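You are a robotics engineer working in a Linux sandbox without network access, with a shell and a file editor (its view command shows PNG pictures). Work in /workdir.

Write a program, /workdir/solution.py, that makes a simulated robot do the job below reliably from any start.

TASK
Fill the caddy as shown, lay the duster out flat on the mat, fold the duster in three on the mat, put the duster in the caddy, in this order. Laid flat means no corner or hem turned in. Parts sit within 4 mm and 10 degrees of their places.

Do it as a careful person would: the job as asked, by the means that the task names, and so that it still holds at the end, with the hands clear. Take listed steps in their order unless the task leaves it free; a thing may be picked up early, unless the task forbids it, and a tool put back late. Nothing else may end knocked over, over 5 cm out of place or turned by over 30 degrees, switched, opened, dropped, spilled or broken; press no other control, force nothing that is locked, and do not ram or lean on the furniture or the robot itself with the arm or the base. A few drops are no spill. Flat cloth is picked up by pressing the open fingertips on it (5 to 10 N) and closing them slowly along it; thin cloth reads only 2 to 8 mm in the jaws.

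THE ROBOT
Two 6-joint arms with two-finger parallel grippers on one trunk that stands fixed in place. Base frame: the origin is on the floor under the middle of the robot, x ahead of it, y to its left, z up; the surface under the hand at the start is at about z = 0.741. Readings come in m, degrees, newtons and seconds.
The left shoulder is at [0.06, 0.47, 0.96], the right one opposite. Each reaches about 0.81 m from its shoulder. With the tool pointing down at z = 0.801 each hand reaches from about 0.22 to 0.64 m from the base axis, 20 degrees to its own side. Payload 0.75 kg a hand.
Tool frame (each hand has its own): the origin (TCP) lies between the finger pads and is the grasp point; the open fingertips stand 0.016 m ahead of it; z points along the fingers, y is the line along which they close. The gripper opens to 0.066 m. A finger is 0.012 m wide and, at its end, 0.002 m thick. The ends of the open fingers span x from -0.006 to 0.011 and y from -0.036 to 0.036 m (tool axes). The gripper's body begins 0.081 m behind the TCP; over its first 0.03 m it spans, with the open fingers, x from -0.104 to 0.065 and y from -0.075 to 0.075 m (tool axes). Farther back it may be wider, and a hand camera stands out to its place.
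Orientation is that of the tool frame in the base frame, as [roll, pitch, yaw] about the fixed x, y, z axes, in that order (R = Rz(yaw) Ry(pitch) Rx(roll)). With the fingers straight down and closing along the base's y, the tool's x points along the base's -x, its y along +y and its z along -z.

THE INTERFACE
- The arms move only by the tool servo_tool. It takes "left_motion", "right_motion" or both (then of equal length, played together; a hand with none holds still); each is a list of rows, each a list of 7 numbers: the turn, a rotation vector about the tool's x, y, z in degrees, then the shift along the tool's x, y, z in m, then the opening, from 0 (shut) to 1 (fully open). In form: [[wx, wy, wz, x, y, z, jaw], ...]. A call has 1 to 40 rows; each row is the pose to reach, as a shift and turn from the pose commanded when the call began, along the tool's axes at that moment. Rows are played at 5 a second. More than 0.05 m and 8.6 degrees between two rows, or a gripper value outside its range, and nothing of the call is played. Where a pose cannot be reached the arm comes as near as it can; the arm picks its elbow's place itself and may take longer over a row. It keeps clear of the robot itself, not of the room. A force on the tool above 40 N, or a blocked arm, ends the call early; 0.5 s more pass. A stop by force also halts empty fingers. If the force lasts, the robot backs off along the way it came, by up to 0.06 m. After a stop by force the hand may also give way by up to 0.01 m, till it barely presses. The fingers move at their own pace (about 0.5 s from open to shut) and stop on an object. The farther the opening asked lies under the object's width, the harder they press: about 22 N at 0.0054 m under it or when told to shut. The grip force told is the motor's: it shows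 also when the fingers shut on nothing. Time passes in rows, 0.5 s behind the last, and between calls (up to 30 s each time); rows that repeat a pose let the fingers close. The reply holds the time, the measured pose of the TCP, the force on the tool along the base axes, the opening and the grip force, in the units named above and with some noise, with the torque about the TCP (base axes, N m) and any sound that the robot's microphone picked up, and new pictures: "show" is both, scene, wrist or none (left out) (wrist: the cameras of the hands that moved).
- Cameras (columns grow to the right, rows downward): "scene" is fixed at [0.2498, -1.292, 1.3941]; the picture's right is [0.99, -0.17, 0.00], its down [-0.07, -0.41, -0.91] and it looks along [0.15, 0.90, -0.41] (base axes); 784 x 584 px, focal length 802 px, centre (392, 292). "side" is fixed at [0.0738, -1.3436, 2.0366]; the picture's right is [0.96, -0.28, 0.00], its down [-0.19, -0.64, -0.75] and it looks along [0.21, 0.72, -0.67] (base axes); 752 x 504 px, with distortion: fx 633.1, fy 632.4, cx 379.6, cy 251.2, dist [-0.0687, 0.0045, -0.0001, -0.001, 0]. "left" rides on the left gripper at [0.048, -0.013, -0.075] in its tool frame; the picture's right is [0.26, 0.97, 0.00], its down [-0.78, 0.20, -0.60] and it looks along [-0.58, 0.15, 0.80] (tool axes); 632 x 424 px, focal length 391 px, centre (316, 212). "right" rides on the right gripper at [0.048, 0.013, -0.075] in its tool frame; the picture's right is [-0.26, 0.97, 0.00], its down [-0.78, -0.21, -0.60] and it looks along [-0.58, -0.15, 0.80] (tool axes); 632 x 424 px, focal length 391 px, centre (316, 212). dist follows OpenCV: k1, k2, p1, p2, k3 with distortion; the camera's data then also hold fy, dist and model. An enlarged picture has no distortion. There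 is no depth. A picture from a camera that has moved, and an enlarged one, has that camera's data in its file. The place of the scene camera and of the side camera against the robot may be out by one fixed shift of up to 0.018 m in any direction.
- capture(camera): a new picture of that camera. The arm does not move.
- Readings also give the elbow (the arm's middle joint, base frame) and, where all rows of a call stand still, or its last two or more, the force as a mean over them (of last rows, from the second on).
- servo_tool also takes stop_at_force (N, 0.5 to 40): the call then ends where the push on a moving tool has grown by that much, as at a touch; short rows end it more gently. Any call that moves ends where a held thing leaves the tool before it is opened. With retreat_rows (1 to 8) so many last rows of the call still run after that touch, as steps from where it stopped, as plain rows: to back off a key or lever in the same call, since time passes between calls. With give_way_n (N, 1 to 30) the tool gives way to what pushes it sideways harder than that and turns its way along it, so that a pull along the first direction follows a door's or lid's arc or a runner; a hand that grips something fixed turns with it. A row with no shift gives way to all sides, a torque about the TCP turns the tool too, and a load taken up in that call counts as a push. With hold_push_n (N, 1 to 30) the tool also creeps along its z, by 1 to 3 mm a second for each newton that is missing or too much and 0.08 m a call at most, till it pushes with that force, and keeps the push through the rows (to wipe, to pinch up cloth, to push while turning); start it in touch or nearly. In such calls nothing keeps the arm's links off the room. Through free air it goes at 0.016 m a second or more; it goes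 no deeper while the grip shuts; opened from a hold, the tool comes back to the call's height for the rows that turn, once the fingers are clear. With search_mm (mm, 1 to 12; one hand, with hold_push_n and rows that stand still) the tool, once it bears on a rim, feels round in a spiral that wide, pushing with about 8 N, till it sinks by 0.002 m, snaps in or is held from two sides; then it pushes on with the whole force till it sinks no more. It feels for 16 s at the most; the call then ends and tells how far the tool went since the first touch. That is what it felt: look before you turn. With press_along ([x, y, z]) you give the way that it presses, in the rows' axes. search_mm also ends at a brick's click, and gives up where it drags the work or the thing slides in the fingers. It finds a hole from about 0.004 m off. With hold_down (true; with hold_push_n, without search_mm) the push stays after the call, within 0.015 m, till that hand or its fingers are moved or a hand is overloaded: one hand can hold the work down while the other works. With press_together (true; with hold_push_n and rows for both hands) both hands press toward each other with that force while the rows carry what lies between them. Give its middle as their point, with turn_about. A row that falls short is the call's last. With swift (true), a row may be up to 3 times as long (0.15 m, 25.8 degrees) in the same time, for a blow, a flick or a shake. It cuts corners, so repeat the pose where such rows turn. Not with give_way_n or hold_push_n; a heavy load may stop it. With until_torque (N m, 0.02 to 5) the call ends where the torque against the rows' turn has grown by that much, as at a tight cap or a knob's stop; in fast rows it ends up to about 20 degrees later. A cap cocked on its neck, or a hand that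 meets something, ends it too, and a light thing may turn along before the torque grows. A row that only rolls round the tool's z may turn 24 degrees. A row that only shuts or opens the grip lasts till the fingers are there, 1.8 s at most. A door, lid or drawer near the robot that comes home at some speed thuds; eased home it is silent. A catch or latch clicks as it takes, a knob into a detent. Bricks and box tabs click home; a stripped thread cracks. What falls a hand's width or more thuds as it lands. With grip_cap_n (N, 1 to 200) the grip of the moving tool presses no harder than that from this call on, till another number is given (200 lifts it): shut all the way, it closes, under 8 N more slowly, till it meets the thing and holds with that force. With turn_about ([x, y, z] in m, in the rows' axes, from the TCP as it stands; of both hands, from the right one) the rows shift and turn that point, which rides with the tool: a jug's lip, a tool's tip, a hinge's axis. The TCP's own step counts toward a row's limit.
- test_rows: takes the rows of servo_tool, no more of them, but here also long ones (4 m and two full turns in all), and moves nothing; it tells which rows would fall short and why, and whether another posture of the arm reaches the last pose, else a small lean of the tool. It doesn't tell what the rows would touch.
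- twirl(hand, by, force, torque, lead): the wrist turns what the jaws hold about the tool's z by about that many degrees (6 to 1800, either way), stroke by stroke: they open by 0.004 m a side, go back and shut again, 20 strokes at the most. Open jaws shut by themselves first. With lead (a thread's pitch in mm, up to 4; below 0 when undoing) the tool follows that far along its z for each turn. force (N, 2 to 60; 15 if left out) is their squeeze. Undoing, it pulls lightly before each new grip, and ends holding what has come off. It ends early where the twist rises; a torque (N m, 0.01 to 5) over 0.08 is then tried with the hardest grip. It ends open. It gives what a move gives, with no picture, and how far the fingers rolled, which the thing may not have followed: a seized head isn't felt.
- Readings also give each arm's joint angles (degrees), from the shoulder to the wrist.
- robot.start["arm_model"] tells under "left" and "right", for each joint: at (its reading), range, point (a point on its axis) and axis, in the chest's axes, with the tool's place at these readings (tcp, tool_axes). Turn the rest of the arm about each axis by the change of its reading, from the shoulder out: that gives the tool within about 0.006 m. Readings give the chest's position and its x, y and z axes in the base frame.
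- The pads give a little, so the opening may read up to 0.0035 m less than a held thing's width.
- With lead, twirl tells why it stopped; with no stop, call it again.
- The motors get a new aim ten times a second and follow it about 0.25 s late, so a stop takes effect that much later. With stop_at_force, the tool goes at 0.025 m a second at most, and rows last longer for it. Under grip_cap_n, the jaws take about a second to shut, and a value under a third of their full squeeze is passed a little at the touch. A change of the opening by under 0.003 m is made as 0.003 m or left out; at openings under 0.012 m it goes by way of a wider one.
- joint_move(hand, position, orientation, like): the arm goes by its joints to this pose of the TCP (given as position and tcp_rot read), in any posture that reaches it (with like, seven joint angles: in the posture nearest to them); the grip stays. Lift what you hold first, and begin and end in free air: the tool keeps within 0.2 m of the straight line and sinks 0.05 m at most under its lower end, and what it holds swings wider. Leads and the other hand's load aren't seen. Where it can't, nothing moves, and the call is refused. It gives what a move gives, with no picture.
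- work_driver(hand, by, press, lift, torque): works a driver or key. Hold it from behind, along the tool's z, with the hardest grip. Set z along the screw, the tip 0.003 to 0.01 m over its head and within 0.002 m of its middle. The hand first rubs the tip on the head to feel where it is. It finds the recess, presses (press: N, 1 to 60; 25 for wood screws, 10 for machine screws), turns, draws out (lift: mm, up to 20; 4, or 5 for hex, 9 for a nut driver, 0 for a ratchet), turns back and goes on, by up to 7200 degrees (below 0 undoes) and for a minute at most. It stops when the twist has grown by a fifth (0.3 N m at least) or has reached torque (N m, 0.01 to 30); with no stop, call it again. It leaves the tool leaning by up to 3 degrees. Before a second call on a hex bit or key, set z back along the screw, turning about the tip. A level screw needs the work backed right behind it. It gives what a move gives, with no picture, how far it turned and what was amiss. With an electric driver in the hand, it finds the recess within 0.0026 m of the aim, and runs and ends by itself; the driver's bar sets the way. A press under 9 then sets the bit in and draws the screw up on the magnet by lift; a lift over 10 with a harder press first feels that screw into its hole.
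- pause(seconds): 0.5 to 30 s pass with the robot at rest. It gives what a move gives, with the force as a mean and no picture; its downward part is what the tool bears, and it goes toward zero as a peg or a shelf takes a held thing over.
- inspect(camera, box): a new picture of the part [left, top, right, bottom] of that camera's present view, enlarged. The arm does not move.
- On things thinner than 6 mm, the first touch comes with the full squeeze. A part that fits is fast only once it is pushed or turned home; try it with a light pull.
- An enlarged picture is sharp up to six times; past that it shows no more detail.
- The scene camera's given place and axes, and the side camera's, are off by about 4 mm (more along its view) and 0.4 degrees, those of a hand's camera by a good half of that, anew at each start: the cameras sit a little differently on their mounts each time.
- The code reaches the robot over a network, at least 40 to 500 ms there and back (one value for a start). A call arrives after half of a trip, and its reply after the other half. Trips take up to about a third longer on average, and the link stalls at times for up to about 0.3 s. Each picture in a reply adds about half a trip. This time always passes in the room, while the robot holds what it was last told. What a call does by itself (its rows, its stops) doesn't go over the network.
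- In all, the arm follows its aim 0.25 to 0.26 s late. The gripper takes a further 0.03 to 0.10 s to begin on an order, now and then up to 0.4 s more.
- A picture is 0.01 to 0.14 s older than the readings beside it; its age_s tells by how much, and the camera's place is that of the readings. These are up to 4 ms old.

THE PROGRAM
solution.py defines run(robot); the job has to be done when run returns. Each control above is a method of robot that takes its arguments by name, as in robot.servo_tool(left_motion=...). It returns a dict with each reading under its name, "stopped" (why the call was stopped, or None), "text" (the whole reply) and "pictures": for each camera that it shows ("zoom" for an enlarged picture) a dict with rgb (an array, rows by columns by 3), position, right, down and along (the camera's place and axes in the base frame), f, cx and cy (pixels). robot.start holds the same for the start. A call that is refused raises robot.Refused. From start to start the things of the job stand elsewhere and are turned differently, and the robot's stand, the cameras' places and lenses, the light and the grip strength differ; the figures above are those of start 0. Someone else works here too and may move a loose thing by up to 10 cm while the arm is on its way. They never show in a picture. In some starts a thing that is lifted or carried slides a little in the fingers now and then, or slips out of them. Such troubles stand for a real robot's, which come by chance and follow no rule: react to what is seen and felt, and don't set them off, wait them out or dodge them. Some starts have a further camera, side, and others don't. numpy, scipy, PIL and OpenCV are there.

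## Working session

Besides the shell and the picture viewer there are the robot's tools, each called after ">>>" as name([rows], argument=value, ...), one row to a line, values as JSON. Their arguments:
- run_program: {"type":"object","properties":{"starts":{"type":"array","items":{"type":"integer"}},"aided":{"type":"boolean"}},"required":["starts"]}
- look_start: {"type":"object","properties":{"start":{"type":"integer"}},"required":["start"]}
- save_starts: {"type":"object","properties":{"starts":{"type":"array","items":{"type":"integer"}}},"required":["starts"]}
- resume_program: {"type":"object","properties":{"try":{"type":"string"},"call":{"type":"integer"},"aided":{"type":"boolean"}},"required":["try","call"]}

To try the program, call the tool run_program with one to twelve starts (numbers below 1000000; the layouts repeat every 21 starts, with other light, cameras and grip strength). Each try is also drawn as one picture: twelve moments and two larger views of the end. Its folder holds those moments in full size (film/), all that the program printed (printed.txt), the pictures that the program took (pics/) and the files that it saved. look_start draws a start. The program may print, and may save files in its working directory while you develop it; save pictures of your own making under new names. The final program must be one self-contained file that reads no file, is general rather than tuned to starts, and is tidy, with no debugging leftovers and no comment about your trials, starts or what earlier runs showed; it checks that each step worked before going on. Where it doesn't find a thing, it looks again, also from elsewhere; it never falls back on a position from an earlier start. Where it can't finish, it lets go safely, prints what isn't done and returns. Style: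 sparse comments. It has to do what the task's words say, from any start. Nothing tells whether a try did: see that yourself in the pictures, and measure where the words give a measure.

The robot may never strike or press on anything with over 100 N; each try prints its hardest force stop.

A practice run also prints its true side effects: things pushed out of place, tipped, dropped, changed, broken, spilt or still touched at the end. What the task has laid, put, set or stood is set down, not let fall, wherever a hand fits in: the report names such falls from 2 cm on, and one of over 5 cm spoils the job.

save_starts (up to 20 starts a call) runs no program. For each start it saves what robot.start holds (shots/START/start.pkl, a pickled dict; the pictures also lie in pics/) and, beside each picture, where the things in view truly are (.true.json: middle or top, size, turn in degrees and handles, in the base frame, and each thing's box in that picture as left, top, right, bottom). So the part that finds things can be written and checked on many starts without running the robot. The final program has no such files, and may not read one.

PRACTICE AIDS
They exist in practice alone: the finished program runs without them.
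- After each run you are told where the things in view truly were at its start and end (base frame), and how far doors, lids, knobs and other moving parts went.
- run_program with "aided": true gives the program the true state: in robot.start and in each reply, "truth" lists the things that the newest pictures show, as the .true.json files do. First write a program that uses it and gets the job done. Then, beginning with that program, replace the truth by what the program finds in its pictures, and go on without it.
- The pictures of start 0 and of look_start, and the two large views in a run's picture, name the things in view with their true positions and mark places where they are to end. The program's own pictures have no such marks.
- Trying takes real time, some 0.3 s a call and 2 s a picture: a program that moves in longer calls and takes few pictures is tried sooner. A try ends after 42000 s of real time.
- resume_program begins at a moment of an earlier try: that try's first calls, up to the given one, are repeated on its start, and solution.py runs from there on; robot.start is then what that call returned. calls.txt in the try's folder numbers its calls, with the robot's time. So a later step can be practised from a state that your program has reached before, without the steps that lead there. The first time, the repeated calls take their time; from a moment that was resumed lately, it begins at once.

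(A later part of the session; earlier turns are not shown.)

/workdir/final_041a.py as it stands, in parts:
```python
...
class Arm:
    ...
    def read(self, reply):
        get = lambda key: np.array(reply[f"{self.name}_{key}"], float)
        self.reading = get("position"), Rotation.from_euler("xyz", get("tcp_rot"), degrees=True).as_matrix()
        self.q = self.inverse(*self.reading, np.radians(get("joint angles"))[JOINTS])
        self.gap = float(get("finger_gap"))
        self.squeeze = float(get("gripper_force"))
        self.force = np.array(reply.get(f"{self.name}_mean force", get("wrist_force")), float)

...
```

```bash
cd /workdir; sed -n 268,276p src/e_cloth.py; cat src/a_core.py
```

```text
            self.lift(empty, 0.02)
        raise Mishap("the duster's corner could not be picked up")

    def carry(self, ways, facings=None, step=0.022):
        """Lead the fingertips through these points, leaning outward where the reach calls for it."""
        ways = {arm: np.array([tips_of(arm)] + list(way)) for arm, way in ways.items()}
        legs = np.max([np.linalg.norm(np.diff(way, axis=0), axis=1) for way in ways.values()], 0)
        marks = np.r_[0, np.cumsum(np.maximum(np.ceil(legs / step), 1))]
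        rows = np.arange(1, marks[-1] + 1)
"""Fill the care kit caddy, then spread, fold and stow the duster."""
import re
from collections import namedtuple
from contextlib import suppress
from functools import lru_cache
from itertools import islice, product

import cv2
import numpy as np
from scipy import ndimage
from scipy.spatial import cKDTree
from scipy.spatial.transform import Rotation

BENCH = 0.740
MAT_TOP = BENCH + 0.003
BENCH_RGB = np.array([180.0, 170.0, 150.0])
MAT_RGB = np.array([80.0, 105.0, 85.0])
MAT_HALF = np.array([0.1847, 0.2497])
OPENING = 0.066
TIP = np.array([0.0035, 0.0, 0.016])
WRIST = 0.200
EASY_REACH = 0.562
FULL_REACH = 0.588
UP = np.array([0.0, 0.0, 1.0])
JOINTS = [0, 1, 3, 4, 5, 6]
# How far each joint gives per N m.
GIVE = np.radians([0.17, 0.17, 0.09, 0.43, 0.27, 0.54])


class Failed(Exception):
    """A step could not be done."""


class Mishap(Failed):
    """A step went wrong, and is worth another try."""


def unit(v):
    v = np.asarray(v, float)
    return v / (np.linalg.norm(v, axis=-1, keepdims=True) + 1e-12)


def norm(v):
    return float(np.linalg.norm(v))


def turn(vector):
    return cv2.Rodrigues(np.asarray(vector, float))[0]


def turn_of(matrix):
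    return Rotation.from_matrix(matrix).as_rotvec()


def heading(degrees):
    return np.array([np.cos(np.radians(degrees)), np.sin(np.radians(degrees))])


def bearing(v):
    return float(np.degrees(np.arctan2(v[1], v[0])))


def wrap(degrees, period=360.0):
    return (degrees + period / 2) % period - period / 2


def at(xy, z):
    return np.array([xy[0], xy[1], z], float)


def planar(degrees):
    c, s = heading(degrees)
    return np.array([[c, -s], [s, c]])


def tool(facing, lean=0.0, toward=None):
    """Fingers down, closing across `facing`, along which the camera looks; they lean that way, or `toward`."""
    toward = facing if toward is None else toward
    return Rotation.from_euler("ZYZ", [toward, -lean, facing - toward], degrees=True).as_matrix() @ np.diag([-1.0, 1.0, -1.0])


class Arm:
    """One arm: its readings, what it was told, and the corrections that give its true pose."""

    def __init__(self, name, start):
        model = start["arm_model"][name]
        chest = np.array(start["chest position"])
        self.name = name
        self.side = 1.0 if name == "left" else -1.0
        self.zero = np.radians(model["at"])[JOINTS]
        self.limits = np.radians(np.array(model["range"])[JOINTS] + [1, -1]).T
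        self.limits[0, 2] = np.radians(16)
        self.points = np.array(model["point"])[JOINTS] + chest
        self.axes = unit(np.array(model["axis"])[JOINTS])
        self.home = np.array(model["tcp"]) + chest, Rotation.from_matrix(np.array(model["tool_axes"]).T).as_matrix()
        self.shoulder = self.points[1]
        self.offset = np.zeros(6)
        self.mount = np.zeros(6)
        self.read(start)
        self.jaw = 1.0
        # Per joint: the error of `told` and the friction against its usual size, with their covariance.
        self.play = np.tile([0.0, 1.0], (6, 1))
        self.doubt = np.tile(np.diag([0.0, 0.3 ** 2]), (6, 1, 1))
        self.resync()
        picture = start["pictures"][name]
        p, R = self.reading
        self.eye = R.T @ (picture["position"] - p), R.T @ axes_of(picture)

    def chain(self, q):
        R, t = np.eye(3), np.zeros(3)
        axes, points = [], []
        for axis, point, angle in zip(self.axes, self.points, q - self.zero):
            axes.append(R @ axis)
            points.append(R @ point + t)
            step = turn(axis * angle)
            t = t + R @ (point - step @ point)
            R = R @ step
        return R @ self.home[0] + t, R @ self.home[1], np.array(axes), np.array(points)

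    def forward(self, q):
        return self.chain(q)[:2]

    def jacobian(self, q):
        p, _, axes, points = self.chain(q)
        return np.vstack([np.cross(axes, p - points).T, axes.T])

    def inverse(self, p, R, q):
        q = np.array(q, float)
        for _ in range(40):
            p1, R1, axes, points = self.chain(q)
            error = np.r_[p - p1, turn_of(R @ R1.T)]
            if np.abs(error).max() < 2e-6:
                break
            J = np.vstack([np.cross(axes, p1 - points).T, axes.T])
            step = np.linalg.solve(J.T @ J + 1e-6 * np.eye(6), J.T @ error)
            q += step * min(1.0, 0.4 / np.abs(step).max())
            q[2] = max(q[2], np.radians(18))
        return q

    def read(self, reply):
        get = lambda key: np.array(reply[f"{self.name}_{key}"], float)
        self.reading = get("position"), Rotation.from_euler("xyz", get("tcp_rot"), degrees=True).as_matrix()
        self.q = self.inverse(*self.reading, np.radians(get("joint angles"))[JOINTS])
        self.gap = float(get("finger_gap"))
        self.squeeze = float(get("gripper_force"))
        self.force = np.array(reply.get(f"{self.name}_mean force", get("wrist_force")), float)

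    def resync(self):
        """Take the present pose as the commanded one, as the robot does after a stop."""
        self.told = self.reading
        self.aim_q = self.q.copy()
        self.slip = np.zeros(6)
        self.play[:, 0] = 0
        self.doubt[:, 0, :] = self.doubt[:, :, 0] = 0
        self.doubt[:, 0, 0] = np.radians(0.6) ** 2

    def drag(self, q):
        """The usual sag and friction of the joints, as angles."""
        p, R = self.forward(q)
        lever = max(norm((p - 0.12 * R[:, 2] - self.shoulder)[:2]), 0.3) - 0.35
        return np.radians([0, -4.2 * lever, 0, 0, 0, 0]), np.radians([0.14, 0.75 + 2.2 * lever, 0.45, 0.25, 0.35, 0.15])

    def learn(self):
        """Update the friction model from where a move through free air has ended."""
        sag, friction = self.drag(self.q)
        lag = self.inverse(*self.told, self.q) - self.q - sag
        for j in np.flatnonzero(np.abs(self.slip) > 0.99):
            h = np.array([1.0, self.slip[j] * friction[j]])
            P = self.doubt[j] + np.diag([np.radians(0.12) ** 2, 0.03 ** 2])
            gain = P @ h / (h @ P @ h + np.radians(0.2) ** 2)
            self.play[j] += gain * np.clip(lag[j] - h @ self.play[j], -0.025, 0.025)
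            self.doubt[j] = P - np.outer(gain, h @ P)
        self.play[:, 1] = np.clip(self.play[:, 1], 0.3, 2.2)

    @property
    def pose(self):
        return self.forward(self.q + self.offset)

    @property
    def aim(self):
        return self.forward(self.aim_q + self.offset)

    def within_limits(self, p, R):
        q = self.inverse(p, R, self.zero) - self.offset
        return np.abs(q - q.clip(*self.limits)).max() == 0

    def facing(self, xy):
        return bearing(np.asarray(xy)[:2] - self.shoulder[:2])

    def stretch(self, p, R):
        return norm(p - WRIST * R[:, 2] - self.shoulder)

    def lean_for(self, tips, facing, toward=None, least=0.0, most=38.0):
        """The smallest lean with which the fingertips reach all these points with ease, or just."""
        for lean in np.arange(least, most + 0.1, 1.0):
            R = tool(facing, lean, toward)
            stretch = max(self.stretch(tip - R @ TIP, R) for tip in tips)
            if stretch <= EASY_REACH + (FULL_REACH - EASY_REACH) * min(lean / 38, 1) ** 2:
                return float(lean)
        return None

    def path(self, *stops, speed=0.18, spin=33.0, rows=None, rest=0):
        """Rows (place, axes, jaw) from the present aim through the stops; None keeps a value."""
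        p0, R0 = self.aim
        jaw0, out = self.jaw, []
        for stop in stops:
            p, R, jaw = (tuple(stop) + (None, None))[:3]
            p = p0 if p is None else np.asarray(p, float)
            R = R0 if R is None else R
            jaw = jaw0 if jaw is None else jaw
            swing = self.swing(p0, R0, p, R)
            n = rows or int(np.ceil(max(1, 5 * norm(p - p0) / speed, 5 * swing[0] / spin)))
            for t in np.arange(1, n + 1) / n:
                out.append((p0 + (p - p0) * t, swing[1](t), jaw0 + (jaw - jaw0) * t))
            p0, R0, jaw0 = p, R, jaw
        return out + out[-1:] * rest

    def swing(self, p0, R0, p1, R1):
        """Angle and course of a turn that keeps the wrist's roll off its end stops."""
        f0, f1 = (bearing([R[1, 1], -R[0, 1]]) for R in (R0, R1))
        a0, a1 = self.facing(p0), self.facing(p1)
        yaw = np.radians(wrap(f1 - a1) - wrap(f0 - a0) + wrap(a1 - a0))
        rest = turn_of(R0.T @ turn(-yaw * UP) @ R1)
        return np.degrees(np.hypot(yaw, norm(rest))), lambda t: turn(t * yaw * UP) @ R0 @ turn(t * rest)

    def commands(self, path, push=None):
        """Commanded poses for a path of true poses, with sag and friction made up for."""
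        aim, slip, out = self.aim_q, self.slip, []
        for p, R, jaw in path:
            q = self.inverse(p, R, aim + self.offset) - self.offset
            if norm(self.forward(q + self.offset)[0] - p) > 0.004 or np.abs(q - aim).max() > 1.0:
                raise Mishap(f"the {self.name} hand cannot reach {p.round(2)}")
            sag, friction = self.drag(q)
            slip = np.clip(slip + 3.0 * (q - aim) / friction, -1, 1)
            aim, told = q, q + sag + self.play[:, 0] + slip * friction * self.play[:, 1]
            if push:
                told = told + GIVE * (self.jacobian(q)[:3].T @ (-push * UP))
            out.append((self.forward(told.clip(*self.limits)), jaw, aim, slip))
        return out


def room(one, other):
    """The space left between two hands at these poses."""
    balls = np.array([[0.0, 0.0, -0.01], [-0.02, 0.0, -0.11], [0.0, 0.0, -0.19]])
    radii = np.array([0.03, 0.082, 0.06])
    a, b = (pose[0] + balls @ pose[1].T for pose in (one, other))
    return float((np.linalg.norm(a[:, None] - b, axis=-1) - radii[:, None] - radii).min())


def axes_of(picture):
    return np.array([picture["right"], picture["down"], picture["along"]], float).T


def rough_gain(rgb):
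    """Gains that give the pale parts of a picture the bench's share of red."""
    pixels = cv2.blur(np.asarray(rgb, np.float32), (5, 5))[::3, ::3].reshape(-1, 3)
    pale = pixels[(pixels.min(1) > 0.6 * np.percentile(pixels[:, 1], 90)) & (pixels.max(1) < 1.45 * pixels.min(1))]
    red = np.median(pale[:, 0] / pale[:, 1]) if len(pale) > 300 else BENCH_RGB[0] / BENCH_RGB[1]
    return np.array([BENCH_RGB[0] / BENCH_RGB[1] / red, 1.0, 1.0])


class View:
    """A picture with the corrected place of its camera."""

    def __init__(self, picture, gain, arm=None, shift=None):
        self.gain = np.float32(gain)
        self.rgb = np.asarray(picture["rgb"], np.float32) * self.gain
        self.f = np.array([picture["f"], picture.get("fy", picture["f"])], float)
        self.centre = np.array([picture["cx"], picture["cy"]], float) - 0.5
        if picture.get("dist") is not None:
            K = np.array([[self.f[0], 0, self.centre[0]], [0, self.f[1], self.centre[1]], [0, 0, 1]])
            self.rgb = cv2.undistort(self.rgb, K, np.array(picture["dist"], float))
        self.given = np.array(picture["position"], float), axes_of(picture)
        self.c, self.C = self.given
        self.arm = arm.name if arm else None
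        if arm:
            self.q, self.gap = arm.q.copy(), arm.gap
            self.read = arm.forward(self.q)
            self.correct(arm, arm.offset, arm.mount)
        elif shift is not None:
            self.move(shift)

    def correct(self, arm, offset, mount):
        p, R = self.tool = arm.forward(self.q + offset)
        swing = R @ self.read[1].T
        self.C = swing @ self.given[1] @ turn(mount[:3])
        self.c = p + swing @ (self.given[0] - self.read[0] + self.given[1] @ mount[3:])

    def move(self, shift):
        self.C, self.c = self.given[1] @ turn(shift[:3]), self.given[0] + shift[3:]

    def project(self, points):
        local = (np.asarray(points, float) - self.c) @ self.C
        return local[..., :2] / np.maximum(local[..., 2:], 1e-4) * self.f + self.centre

    def rays(self, pixels):
        flat = (np.asarray(pixels, float) - self.centre) / self.f
        return np.concatenate([flat, np.ones(flat.shape[:-1] + (1,))], -1) @ self.C.T

    def onto(self, pixels, z):
        rays = self.rays(pixels)
        return self.c + rays * ((z - self.c[2]) / np.minimum(rays[..., 2:], -1e-3))

    def inside(self, pixels, margin=0):
        h, w = self.rgb.shape[:2]
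        u, v = pixels[..., 0], pixels[..., 1]
        return (u >= margin) & (u <= w - 1 - margin) & (v >= margin) & (v <= h - 1 - margin)

    def sample(self, image, points, outside=0):
        """The image's values at a grid of points in the room."""
        uv = np.clip(self.project(points), -1e4, 1e4).astype(np.float32)
        return cv2.remap(image, uv[..., 0], uv[..., 1], cv2.INTER_LINEAR, borderValue=outside)


class Rig:
    """The robot, moved and seen in true coordinates."""

    def __init__(self, robot):
        self.robot = robot
        self.left, self.right = self.arms = [Arm(name, robot.start) for name in ("left", "right")]
        self.fixed = {name: np.zeros(6) for name in ("scene", "side") if name in robot.start["pictures"]}
        self.gain = {name: rough_gain(picture["rgb"]) for name, picture in robot.start["pictures"].items()}
        self.stopped = None

    def view(self, name, picture):
        if name in self.fixed:
            return View(picture, self.gain[name], shift=self.fixed[name])
        return View(picture, self.gain[name], getattr(self, name))

    def look(self, name):
        return self.view(name, self.robot.capture(camera=name)["pictures"][name])

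    def play(self, paths, push=None, touch=False):
        """Play {arm: rows}; returns False if the robot stopped early."""
        n = max(len(path) for path in paths.values())
        paths = {arm: path + path[-1:] * (n - len(path)) for arm, path in paths.items()}
        free = push is None and not touch
        push = push or {}
        rooms = [room(*poses) for poses in zip(*(paths.get(arm, [arm.aim] * n) for arm in self.arms))]
        if min(rooms) < min(0, room(self.left.aim, self.right.aim) - 0.005):
            raise Mishap("the hands would meet")
        for _ in range(3):
            if self.send(self.subdivide({arm: arm.commands(path, push.get(arm)) for arm, path in paths.items()})):
                for arm in paths if free else ():
                    arm.learn()
                return True
            # With a straight elbow, friction alone can read as an overload: go on more slowly.
            if not (free and "limit" in self.stopped and any(arm.q[2] < np.radians(60) for arm in paths)):
                break
            done = np.argmin(sum(np.array([norm(row[0] - arm.pose[0]) + 0.1 * norm(row[1] - arm.pose[1]) for row in path])
                                 for arm, path in paths.items()))
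            paths = {arm: arm.path(*path[done:], rows=2) for arm, path in paths.items()}
        return False

    def send(self, plans):
        for first in range(0, len(next(iter(plans.values()))), 40):
            motions = {}
            for arm, plan in plans.items():
                p0, R0 = arm.told
                motions[arm.name + "_motion"] = [
                    np.r_[np.degrees(turn_of(R0.T @ R)), R0.T @ (p - p0), np.clip(jaw, 0, 1)].tolist()
                    for (p, R), jaw, _, _ in plan[first:first + 40]]
            try:
                reply = self.robot.servo_tool(**motions)
            except self.robot.Refused as refusal:
                raise Mishap(f"a move was refused: {refusal}") from None
            for arm in self.arms:
                arm.read(reply)
            # A row that falls short ends the call and stays the commanded one.
            short = re.search(r"out of reach.*?row (\d+)", reply["text"])
            for arm, plan in plans.items():
                arm.told, arm.jaw, arm.aim_q, arm.slip = plan[first:first + (int(short[1]) if short else 40)][-1]
                if reply["stopped"]:
                    arm.resync()
            self.stopped = reply["stopped"] or (short and short[0])
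            if short: say('SHORT', reply["text"][short.start() - 11:].split('\n')[0])  #D
            if self.stopped:
                return False
        return True

    @staticmethod
    def subdivide(plans):
        """Split the rows that are too long for the robot."""
        out = {arm: [] for arm in plans}
        last = {arm: arm.told for arm in plans}
        for step in zip(*plans.values()):
            moves = [(row[0][0] - last[arm][0], turn_of(last[arm][1].T @ row[0][1])) for arm, row in zip(plans, step)]
            n = int(np.ceil(max(max(norm(d) / 0.048, np.degrees(norm(w)) / 8.3, 1) for d, w in moves)))
            for arm, row, (d, w) in zip(plans, step, moves):
                p, R = last[arm]
                out[arm] += [((p + d * k / n, R @ turn(w * k / n)),) + row[1:] for k in range(1, n + 1)]
                last[arm] = row[0]
        return out

    def move(self, arm, *stops, **options):
        return self.play({arm: arm.path(*stops, **options)})

    def settle(self, *arms, within=0.0015, tries=3):
        """Nudge the joints till the tools are where they were aimed."""
        for _ in range(tries):
            plans = {}
            for arm in arms:
                if norm(arm.pose[0] - arm.aim[0]) > within:
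                    error, told = arm.aim_q - arm.q, arm.inverse(*arm.told, arm.q)
                    slip = np.where(np.abs(error) > np.radians(0.12), np.sign(error), arm.slip)
                    told = told + error + 0.8 * (slip - arm.slip) * arm.drag(arm.q)[1] * arm.play[:, 1]
                    plans[arm] = [(arm.forward(told.clip(*arm.limits)), arm.jaw, arm.aim_q, slip)]
            if not plans or not self.send(self.subdivide(plans)):
                return
            for arm in plans:
                arm.learn()
```

```bash
cd /workdir; ls runs/046_start264 runs/046_start264/film; ls runs/046_start264/pics | tail -20; tail -40 runs/046_start264/calls.txt | cut -c1-260; cat runs/046_start264/printed.txt
```

```text
runs/046_start264:
calls.txt
film
film.png
pics
printed.txt
solution.py

runs/046_start264/film:
00_0s.png
01_28s.png
02_53s.png
03_75s.png
04_99s.png
05_125s.png
06_167s.png
07_208s.png
08_258s.png
09_321s.png
10_398s.png
11_483s.png
335_left.json
335_left.png
349_left.json
349_left.png
350_right.json
350_right.png
352_left.json
352_left.png
353_right.json
353_right.png
370_left.json
370_left.png
371_right.json
371_right.png
373_right.json
373_right.png
375_right.json
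375_right.png
393_right.json
393_right.png
311 407.0 s capture
312 407.2 s capture
313 409.2 s servo_tool
314 410.1 s servo_tool
315 411.1 s servo_tool
316 412.0 s servo_tool
317 414.6 s servo_tool
318 415.9 s servo_tool
319 417.6 s servo_tool
320 421.3 s servo_tool
321 423.4 s servo_tool
322 426.0 s servo_tool
323 427.1 s servo_tool
324 429.0 s servo_tool
325 430.2 s servo_tool
326 431.5 s servo_tool
327 435.2 s servo_tool
328 435.4 s capture
329 435.6 s capture
330 438.8 s servo_tool
331 438.9 s capture
332 442.5 s servo_tool
333 442.7 s capture
334 444.6 s servo_tool
335 445.5 s servo_tool
336 446.6 s servo_tool
337 447.6 s servo_tool
338 448.5 s servo_tool
339 451.1 s servo_tool
340 452.4 s servo_tool
341 453.5 s servo_tool
342 456.9 s servo_tool
343 465.4 s servo_tool
344 471.9 s servo_tool
345 473.0 s servo_tool
346 474.9 s servo_tool
347 476.1 s servo_tool
348 480.6 s servo_tool
349 480.7 s capture
350 483.1 s servo_tool
done
```

```bash
cd /workdir; ls runs/046_start264/pics | tail -12; ls runs/046_start261/pics | tail -16; tail -32 runs/046_start261/calls.txt | tr '\n' ';'; cat exp/harness.py; cat exp/e24.py; cat exp/e15.py; cat src/f_run.py; cat exp/tools.py
```

```text
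353_right.json
353_right.png
370_left.json
370_left.png
371_right.json
371_right.png
373_right.json
373_right.png
375_right.json
375_right.png
393_right.json
393_right.png
364_right.json
364_right.png
367_left.json
367_left.png
368_right.json
368_right.png
385_left.json
385_left.png
386_right.json
386_right.png
388_right.json
388_right.png
390_right.json
390_right.png
407_right.json
407_right.png
333 415.4 s servo_tool;334 416.4 s servo_tool;335 420.0 s servo_tool;336 422.3 s servo_tool;337 425.0 s servo_tool;338 426.0 s servo_tool;339 428.2 s servo_tool;340 430.0 s servo_tool;341 431.2 s servo_tool;342 434.9 s servo_tool;343 434.9 s capture;344 435.0 s capture;345 437.9 s servo_tool;346 437.9 s capture;347 441.2 s servo_tool;348 441.2 s capture;349 443.0 s servo_tool;350 443.8 s servo_tool;351 444.8 s servo_tool;352 445.9 s servo_tool;353 447.2 s servo_tool;354 448.4 s servo_tool;355 449.6 s servo_tool;356 452.9 s servo_tool;357 460.1 s servo_tool;358 466.5 s servo_tool;359 467.5 s servo_tool;360 469.3 s servo_tool;361 470.6 s servo_tool;362 475.3 s servo_tool;363 475.4 s capture;364 477.9 s servo_tool;import re, pickle, time, os, sys, traceback
np.set_printoptions(precision=4, suppress=True, linewidth=170)
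class Tap:
    def __init__(s, robot):
        s._r=robot; s.start=robot.start; s.Refused=robot.Refused; s.log=[]; s.t0=time.time(); s.last=robot.start; s.truth=robot.start.get('truth',[]); s.time=robot.start.get('time',0)
        s.log.append(('start',{},s.strip(robot.start)))
    def strip(s,r):
        e={k:v for k,v in r.items() if k!='pictures'}
        e['pictures']={c:{a:b for a,b in p.items() if a!='rgb'} for c,p in r.get('pictures',{}).items()}; e['wall']=time.time()-s.t0
        return e
    def __getattr__(s,name):
        f=getattr(s._r,name)
        def call(**kw):
            r=f(**kw); s.log.append((name,kw,s.strip(r))); s.truth=r.get('truth',s.truth)
            if 'time' in r: s.last=r; s.time=r['time']
            if r.get('stopped'): say('STOPPED',r['stopped'][:150])
            return r
        return call
    @property
    def n(s): return len(s.log)-1
TAP=None
START=int((os.getcwd().split('start')[-1] or '0').split('_')[0]) if 'start' in os.getcwd() else 0
def truth(name,key=None):
    for t in TAP.truth:
        if t['name']==name and (key is None or key in t): return t
def say(*a):
    with open('notes.txt','a') as f: print(f'[{TAP.n} t={TAP.time:.0f}]',re.sub(r'\s+',' ',re.sub(r'np\.(float|int)(64|32)|array','',' '.join(map(str,a)))).replace('( ','(').replace('[ ','['),file=f)
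def show(arm,t=''):
    p,R=arm.pose; a,A=arm.aim
    say(t,arm.name,'p',p,'err',((p-a)*1e3).round(1),np.degrees(turn_of(R@A.T)).round(1),'F',arm.force.round(1),'gap',arm.gap,arm.squeeze)
def dump(obj,name):
    import io
    class P(pickle.Pickler):
        def persistent_id(s,o):
            if o is TAP: return 'robot'
            if isinstance(o,type) and o.__module__==__name__: return 'cls:'+o.__name__
            return None
        def reducer_override(s,o):
            if type(o).__module__==__name__ and not isinstance(o,type) and hasattr(o,'__dict__') and not callable(o):
                return (object.__new__,(type(o),),o.__dict__)
            return NotImplemented
    with open(f'ck_{name}_{TAP.n}.pkl','wb') as f: P(f).dump(obj)
    say('checkpoint',name)
def load(path):
    class U(pickle.Unpickler):
        def persistent_load(s,pid): return TAP if pid=='robot' else globals()[pid[4:]]
    return U(open(path,'rb')).load()
def run(robot):
    global TAP
    TAP=Tap(robot)
    try: main(TAP)
    except Exception: say('CRASH',traceback.format_exc()[-900:]); print('crash')
    finally:
        say('end'); pickle.dump(TAP.log,open('log.pkl','wb'))
MODE={170:'drop',180:'drop',181:'drop1',171:'drop1',172:'drop',173:'drop1'}
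def main(robot):
    mode=MODE.get(START)
    if not mode: return plain(robot)
    rig=Rig(robot); kit=Kit(rig,*survey_bench(rig)); dump((rig,kit),'survey'); D=Duster(rig,kit)
    D.stow=lambda o:None; D.tuck=lambda s:'done'
    real=globals()['dump']; globals()['dump']=lambda o,n:say('checkpoint',n)
    def drop(arms):
        def f(rig,_):
            rig.play({a:a.path((None,None,1.0),rows=2,rest=2) for a in arms}); return True
        return f
    if mode=='drop': FAULTS['spread']=drop(rig.arms)
    if mode=='drop1': FAULTS['spread']=drop([rig.arms[START%2]])
    try:
        if mode=='far':
            for _ in range(5):
                if not D.spreads: D.step()
            o=D.find(); D.spread(o.hem(1),1); D.last_hem=1; D.spreads=2
        D.finish(); print('done')
    except Failed as e: say('FAILED',e); print(e)
main=plain
def run(robot):
    rig, kit, duster = Rig(robot), None, None
    try:
        kit = Kit(rig, *survey_bench(rig))
        dump((rig, kit), 'survey')  #D
        for part in PARTS:
            kit.fit_in(part)
        dump((rig, kit), 'filled')  #D
        duster = Duster(rig, kit)
        duster.finish()
        print("done")
    except Exception as failure:
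        steps = ["fill the caddy", "lay the duster flat", "fold the duster", "put the duster in the caddy"]
        done = {"loose": 1, "flat": 2}.get(duster.stage, 3) if duster else 0
        print(f"{failure}; not done: {', '.join(steps[done:])}")
        say('FAILED', failure)  #D
        if kit:
            with suppress(Exception):
                (duster or kit).release()
    with suppress(Failed):
        rig.play({arm: arm.path(park(arm)[:2]) for arm in rig.arms})
import numpy as np, cv2, pickle, json, glob, os
from scipy.spatial.transform import Rotation as Rot
np.set_printoptions(precision=4, suppress=True, linewidth=170)
def loadpic(path):
    p=json.load(open(path[:-4]+'.json'))
    for k in('position','right','down','along'): p[k]=np.array(p[k])
    p['rgb']=cv2.imread(path)[:,:,::-1].copy()
    return p
def montage(files,out,cols=4,w=474,labels=None):
    ims=[]
    for i,f in enumerate(files):
        im=cv2.imread(f) if isinstance(f,str) else f
        h=int(w*0.72)
        s=min(w/im.shape[1],h/im.shape[0])
        im=cv2.resize(im,None,fx=s,fy=s,interpolation=cv2.INTER_AREA)
        c=np.zeros((h,w,3),np.uint8); c[:im.shape[0],:im.shape[1]]=im[:h,:w]
        t=labels[i] if labels else (os.path.basename(f)[:-4] if isinstance(f,str) else str(i))
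        cv2.putText(c,str(t),(5,20),0,0.6,(0,0,255),2); ims.append(c)
    while len(ims)%cols: ims.append(np.zeros_like(ims[0]))
    cv2.imwrite(out,np.vstack([np.hstack(ims[k:k+cols]) for k in range(0,len(ims),cols)]),[cv2.IMWRITE_JPEG_QUALITY,88] if out.endswith('jpg') else [])
if __name__=='__main__':
    import sys
    montage(sys.argv[4:],sys.argv[1],int(sys.argv[2]),int(sys.argv[3]))
```

```bash
cd /workdir; python exp/tools.py /tmp/a.png 4 470 runs/046_start264/pics/{370_left,371_right,375_right,393_right}.png runs/046_start261/pics/{385_left,386_right,390_right,407_right}.png; cat exp/parts1.py | head -70
```

```text
TRUE_NAMES={'oil bottle':'small oil bottle','dark stick':'dark filler stick','pale stick':'pale filler stick','cork block':'cork rubbing block','beeswax tin':'beeswax tin'}
def true_error(part,place,mat):
    t=truth(TRUE_NAMES[part.name]); m=[x for x in TAP.start.get('truth',[]) if x['name']=='mat']
    if t is None or place is None or not m: return ''
    return 'TRUE',((place[:2]-t['centre'][:2]-mat[:2]+m[0]['top'][:2])*1e3).round(),'z',round((place[2]-t['foot_top_z'][0])*1e3),t['foot_top_z'][0],'tilt',t['tilt'],'' if part.round else round(wrap(place[3]-t['yaw'],180),1)
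def closeup(rig,p,t='',half=0.06):
    if 'scene' not in rig.robot.start['pictures']: rig.robot.start['pictures']['scene']=rig.robot.capture(camera='scene')['pictures']['scene']
    v=rig.view('scene',rig.robot.start['pictures']['scene']); uv=v.project(p); r=half*v.f[0]/norm(p-v.c)*np.array([1.33,1])
    lim=np.array(v.rgb.shape[1::-1])-1; lo,hi=np.clip(uv-r,0,lim-20),np.clip(uv+r,20,lim)
    try: rig.robot.inspect(camera='scene',box=[int(x) for x in np.r_[lo,hi]])
    except Exception as e: say('nozoom',e)
    duster(t)
def duster(t=''):
    d=truth('duster')
    if d: say(t,'duster',d['own_corners'],d['lies_open'],d['top_z'])
FAULTS={}
def fault(rig,arm,t):
    f=FAULTS.get(t)
    if f and f(rig,arm): del FAULTS[t]; say('FAULT',t)
def plain(robot):
    rig, kit, D = Rig(robot), None, None
    try:
        kit = Kit(rig, *survey_bench(rig))
        dump((rig, kit), 'survey')  #D
        for part in PARTS:
            kit.fit_in(part)
        dump((rig, kit), 'filled')  #D
        D = Duster(rig, kit)
        D.finish()
        print("done")
    except Failed as failure:
        steps = ["fill the caddy", "lay the duster flat", "fold the duster", "put the duster in the caddy"]
        done = {"loose": 1, "flat": 2}.get(D.stage, 3) if D else 0
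        print(f"{failure}; not done: {', '.join(steps[done:])}")
        say('FAILED', failure)  #D
        if kit:
            with suppress(Failed):
                (D or kit).release()
    with suppress(Failed):
        rig.play({arm: arm.path(park(arm)[:2]) for arm in rig.arms})
```

View /tmp/a.png

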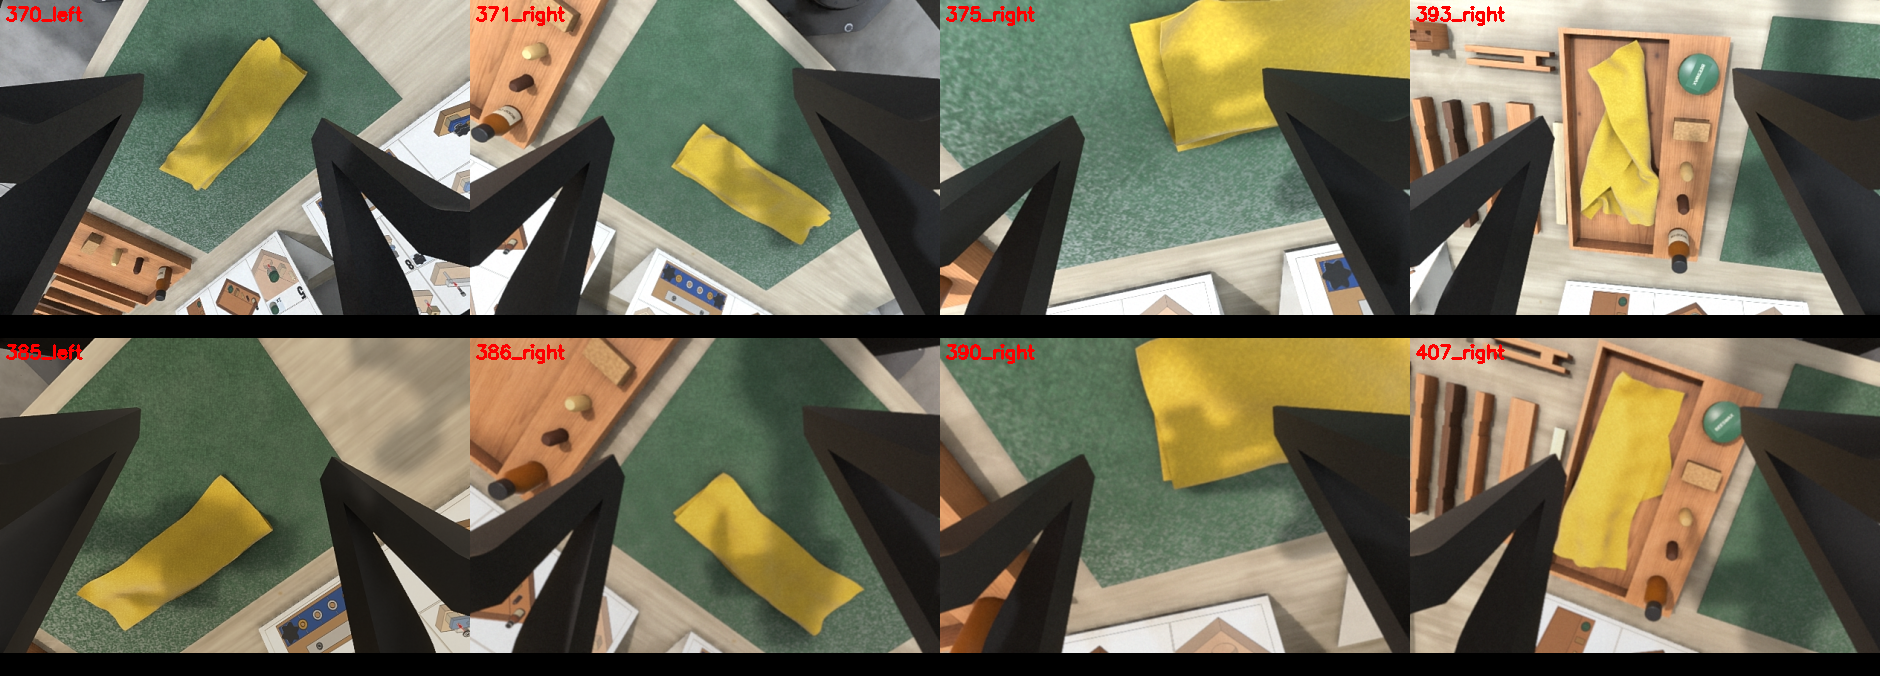

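```bash
cd /workdir; cat > exp/peek.py <<'EOF'
import numpy as np
def run(robot):
    s=robot.start
    print(s['text'][:900])
    for t in s.get('truth',[]):
        if t['name']=='duster': print(t)
    p=np.array(s['right_position'])
    for cam in ('scene','side'):
        try: pic=robot.capture(camera=cam)['pictures'][cam]
        except Exception as e: continue
        C=np.array([pic['right'],pic['down'],pic['along']]).T
        for q,half in ((p-[0,0,0.13],0.17),(p-[0,0,0.03],0.06)):
            l=(q-pic['position'])@C; uv=l[:2]/l[2]*pic['f']+[pic['cx'],pic['cy']]; r=half*pic['f']/l[2]*np.array([1.33,1])
            lim=np.array(pic['rgb'].shape[1::-1])-1; lo,hi=np.clip(uv-r,0,lim-20),np.clip(uv+r,20,lim)
            r=robot.inspect(camera=cam,box=[int(x) for x in np.r_[lo,hi]])
    for t in r.get('truth',[]):
        if t['name']=='duster': print(t)
    robot.capture(camera='right'); robot.capture(camera='left')
EOF
cp exp/peek.py solution.py
```

```text
(no output)
```

>>> resume_program(try="046_start264", call=342, aided=true)

```text
start 264: the program ran to its end; ended at 459 s after 8 calls; force stops 0; side effects: care cloth is still touched; picture: runs/047_start264/film.png
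truly, at the start (base frame, m): caddy middle [0.506, -0.425, 0.755], turned -90.0 degrees; beeswax tin middle [0.355, 0.363, 0.757], turned 80.0 degrees; cork rubbing block middle [0.468, 0.261, 0.758], turned 168.0 degrees; pale filler stick middle [0.414, 0.259, 0.765], turned 51.0 degrees; dark filler stick middle [0.309, 0.265, 0.765], turned -168.0 degrees; small oil bottle middle [0.43, 0.333, 0.781], turned 8.0 degrees; duster middle [0.584, 0.328, 0.752], its own corners [[0.463, 0.431, 0.741], [0.512, 0.21, 0.746], [0.683, 0.261, 0.742], [0.676, 0.43, 0.742]], 51% lying open; mat top [0.49, -0.035, 0.743], turned -90.0 degrees; caddy top [0.506, -0.457, 0.746], turned -90.0 degrees
truly, at the end (base frame, m): caddy middle [0.499, -0.433, 0.755], turned -89.0 degrees; beeswax tin middle [0.377, -0.367, 0.771], turned -18.0 degrees; cork rubbing block middle [0.445, -0.367, 0.772], turned 91.0 degrees; pale filler stick middle [0.501, -0.365, 0.779], turned -35.0 degrees; dark filler stick middle [0.551, -0.363, 0.779], turned 118.0 degrees; small oil bottle middle [0.616, -0.361, 0.795], turned -81.0 degrees; duster middle [0.434, -0.093, 0.99], its own corners [[0.381, -0.11, 0.865], [0.408, -0.1, 1.139], [0.469, -0.125, 1.104], [0.458, -0.113, 0.834]], 8% lying open; mat top [0.49, -0.035, 0.743], turned -90.0 degrees; caddy top [0.5, -0.465, 0.746], turned -89.0 degrees
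time: 456.9
left_position: [0.2759, 0.3487, 0.9591]
left_tcp_rot: [-176.0, 1.8, -179.9]
left_wrist_force: [4.5, -2.2, -1.3]
left_moment: [0.12, 0.06, -0.04]
left_finger_gap: 0.0658
left_gripper_force: 0.1
left_joint angles: [27.2, -19.9, 0.0, 130.1, 3.0, 66.3, 26.1]
left_elbow: [0.0189, 0.491, 1.2621]
right_position: [0.4462, -0.0991, 1.1232]
right_tcp_rot: [165.3, 18.6, 177.1]
right_wrist_force: [-0.1, 0.9, -6.4]
right_moment: [0.19, -0.33, 0.01]
right_finger_gap: 0.0022
right_gripper_force: 33.1
right_joint angles: [45.1, 22.7, 0.0, 49.4, -3.4, 84.6, 45.2]
right_elbow: [0.1801, -0.349, 1.2139]
right joints allow a turn about the tool's z of: [130.0, -220.0]
chest position: [-0.0002, -0.0001, 0.9598]
chest axes: [[1.0, 0.0, 0.0], [0.0, 1.0, 0.0], [0.0, 0.0, 1.0]]
{'name': 'duster', 'centre': [0.435, -0.095, 0.989], 'corners': [[0.383, -0.114, 0.864], [0.438, -0.132, 0.843], [0.486, -0.093, 0.997], [0.44, -0.049, 0.859]], 'top_z': 1.138, 'own_corners': [[0.383, -0.114, 0.864], [0.408, -0.099, 1.138], [0.47, -0.123, 1.104], [0.461, -0.123, 0.834]], 'lies_open': 0.08}
{'name': 'duster', 'centre': [0.433, -0.091, 0.99], 'corners': [[0.379, -0.106, 0.864], [0.468, -0.125, 1.104], [0.484, -0.09, 0.997], [0.438, -0.042, 0.861]], 'top_z': 1.139, 'own_corners': [[0.379, -0.106, 0.864], [0.408, -0.1, 1.139], [0.468, -0.125, 1.104], [0.456, -0.108, 0.834]], 'lies_open': 0.08}
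```

```bash
cd /workdir; cp final_046.py solution.py; ls runs/047_start264/pics | grep png | tail -12; python exp/tools.py /tmp/a.png 3 620 $(ls runs/047_start264/pics/*zoom.png) $(ls runs/047_start264/pics/*right.png | tail -1) $(ls runs/047_start264/pics/*left.png | tail -1)
```

```text
387_scene.png
388_zoom.png
389_zoom.png
390_side.png
391_zoom.png
392_zoom.png
393_right.png
394_left.png
```

View /tmp/a.png

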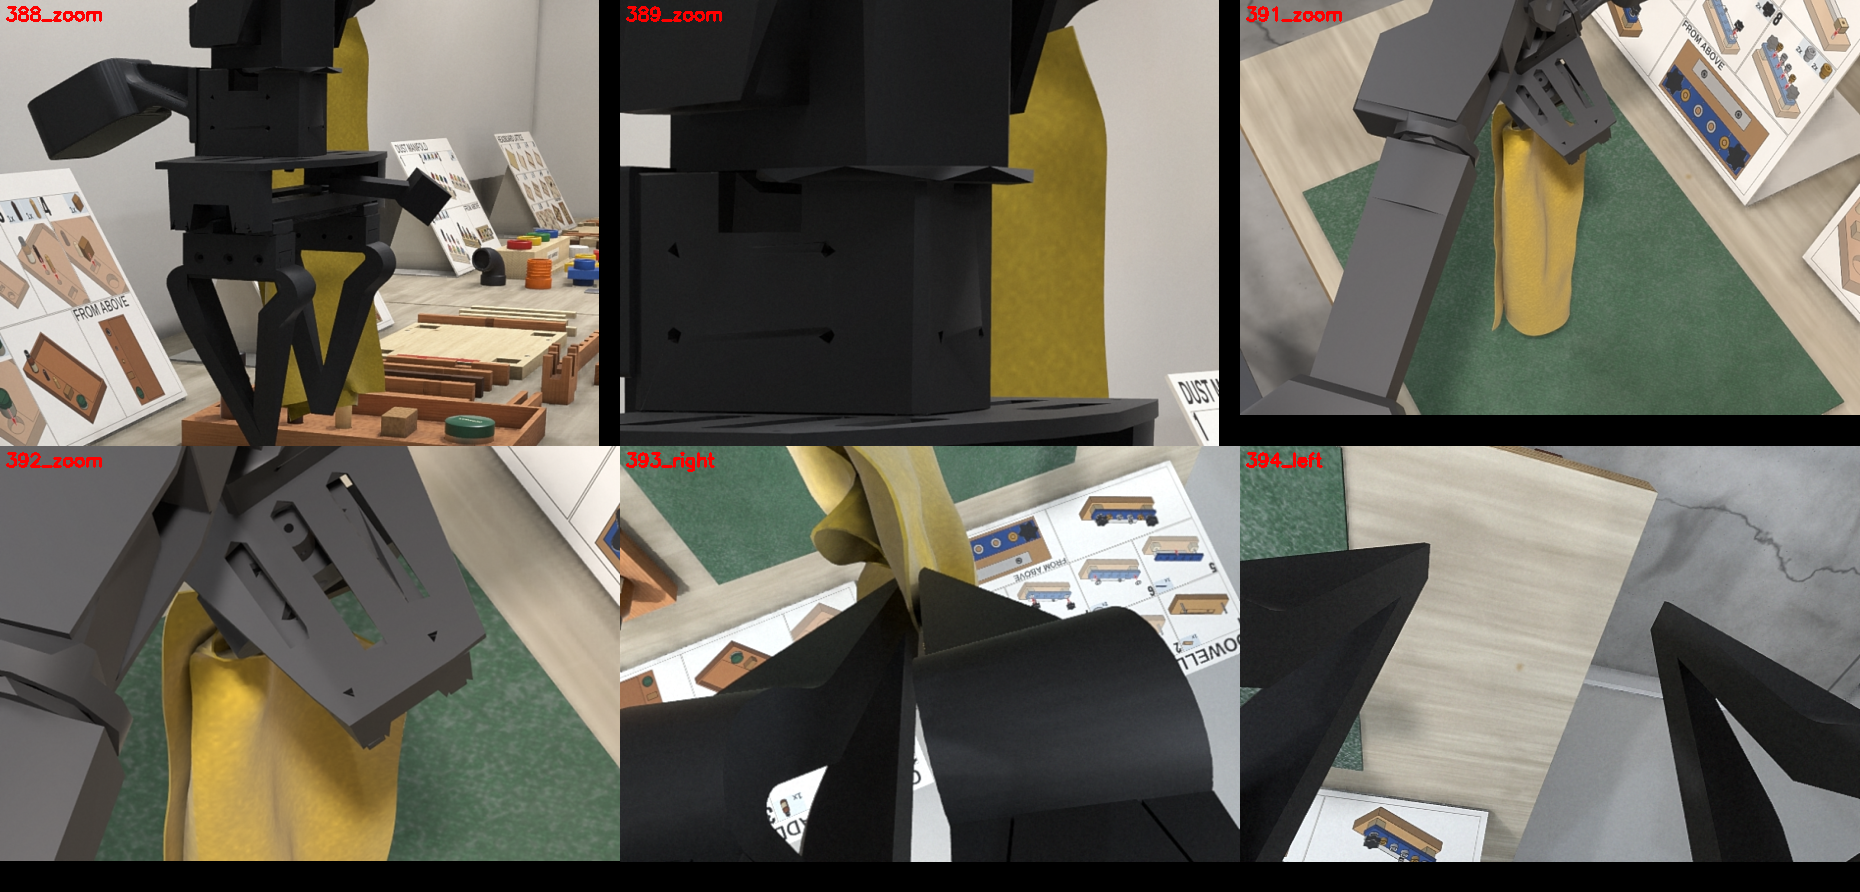

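```bash
cd /workdir; cat > /tmp/st.py <<'EOF'
import glob,re,os
for f in sorted(glob.glob('runs/0[2-4]*/notes.txt')):
    L=open(f).read().split('\n')
    idx=[i for i,l in enumerate(L) if re.match(r'\[\d+ t=\d+\] end \[',l)]
    if not idx: continue
    out=[]
    for l in L[idx[0]:]:
        if '] pinch' in l: out.append('P'+re.search(r'\(([\d.e-]+),',l)[1])
        elif 'STOPPED' in l: out.append('STOP')
        elif '] carried' in l: out.append('c'+re.search(r'\(([\d.e-]+),',l)[1][3:])
        elif '] raised duster' in l or '] above duster' in l:
            c=eval(re.search(r'(\[\[.*\]\])',l)[1]); out.append('z%d/%d'%(c[1][2]*1e3,c[2][2]*1e3)+' %d/%d'%(c[0][2]*1e3,c[3][2]*1e3))
        elif '] tray' in l: out.append('T'+l.split('tray')[1].split()[0])
        elif 'SPREAD' in l: break
    d=[l for l in L if 'duster [[' in l]
    print(f.split('/')[1],' '.join(out), d[-1].split(']]')[1] if d else '')
EOF
python /tmp/st.py | tail -110
```

```text
020_start127 P0.0021 c021 z815/746 757/745 c021 c021 z1061/983 792/753 c021 T0.346  0.43 0.781
020_start128 STOP P0.0025 c025 z813/812 757/744 c025 c025 z1062/1050 791/772 c025 T0.314  0.38 0.775
020_start129 P0.0026 c026 z826/808 761/745 c026 c022 z1079/1053 810/787 c022 T0.316  0.38 0.774
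020_start132 P0.0021 c021 z816/792 754/744 c021 c021 z1065/1029 800/780 c021 T0.326  0.39 0.777
022_start141 P0.0024 c024 z807/806 761/744 c024 c022 z1068/1056 811/791 c022 T0.302  0.36 0.773
022_start142 P0.0021 c021 z820/814 754/744 c021 c023 z1064/1039 799/781 c021 T0.276  0.34 0.767
022_start143 P0.0024 c024 z831/807 760/744 c024 c021 z1053/990 806/763 c021 T0.332  0.39 0.77
022_start144 P0.0026 c026 z811/744 809/748 c026 c029 z1051/794 1060/809 c029 T0.295  0.37 0.777
022_start145 P0.0027 c027 z818/805 750/744 c027 c027 z1069/1024 810/791 c027 T0.321  0.39 0.77
022_start148 P0.0017 c017 z815/820 750/743 c017 c014 z833/1055 754/789 c014 T0.255  0.31 0.808
022_start149 P0.0022 c022 z817/782 752/744 c022 c022 z1072/1029 802/784 c022 T0.289  0.36 0.769
022_start150 P0.0022 c022 z827/766 760/744 c022 c022 z1078/1002 809/776 c022 T0.298  0.36 0.782
031_start168 STOP P0.0025 c025 z829/795 755/744 c025 c022 z1072/1020 813/794 c022 T0.264  0.33 0.784
031_start169 P0.0026 c026 z829/829 752/745 c026 c026 z1069/1075 797/800 c026 T0.296  0.37 0.771
031_start172 P0.0024 c024 z825/809 753/744 c024 c02 z1068/995 817/791 c02 T0.294  0.36 0.796
031_start173 P0.0023 c023 z818/814 760/744 c023 c023 z1072/1053 811/784 c023 T0.299  0.37 0.765
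031_start175 P0.0027 c027 z818/814 759/744 c025 c027 z1065/1050 798/783 c025 T0.303  0.37 0.766
031_start176 P0.0024 c024 z825/822 750/744 c024 c024 z1065/1052 811/791 c024 T0.309  0.37 0.772
031_start179 P0.0027 c027 z809/811 769/744 c027 c024 z1063/1057 793/782 c024 T0.293  0.35 0.764
031_start180 STOP P0.0019 c019 z818/744 767/745 c019 c019 z1060/955 796/752 c019 T0.355  0.41 0.779
031_start182 P0.002 c02 z812/744 759/744 c02 c02 z1059/936 801/753 c02 T0.335 T0.332  0.4 0.783
031_start185 STOP P0.0034 c034 z814/805 749/744 c034 c031 z1058/1041 791/796 c031 T0.305  0.38 0.762
031_start186 P0.0027 c027 z806/744 838/745 c027 c027 z1049/792 1083/826 c027 T0.301  0.36 0.778
031_start187 P0.0022 c022 z802/797 759/744 c022 c022 z1063/1045 806/781 c022 T0.314  0.38 0.778
034_start169 P0.0023 c023 z824/823 754/753 c023 c023 z1075/1072 814/822 c023 T0.331  0.39 0.769
034_start170 P0.0031 c031 z812/814 750/752 c031 c031 z1064/1081 812/826 c031 T0.314  0.37 0.776
034_start183 P0.0023 c023 z814/836 746/764 c023 c023 z1059/1062 812/839 c023 T0.376 T0.395 T0.395  0.48 0.784
035_start182 P0.002 P0.0027 c027 z817/812 757/744 c027 c027 z1077/1058 817/787 c027 T0.28  0.34 0.766
036_start127 P0.0025 P0.0027 c027 z819/802 760/746 c027 c027 z1076/1047 806/800 c027 T0.286  0.35 0.78
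037_start180 P0.0025 P0.0025 c025 z836/822 761/745 c025 c025 z1078/1056 809/786 c025 T0.277  0.33 0.771
038_start150 P0.0022 P0.0024 c024 z832/821 760/744 c024 c024 z1083/1053 812/783 c024 T0.27  0.33 0.77
040_start229 P0.0023 c023 z818/809 751/744 c025 c023 z1069/1050 794/803 c023 T0.297  0.34 0.771
040_start230 P0.0029 c029 z835/812 755/744 c029 c027 z1078/1046 814/778 c029 T0.263  0.33 0.772
```

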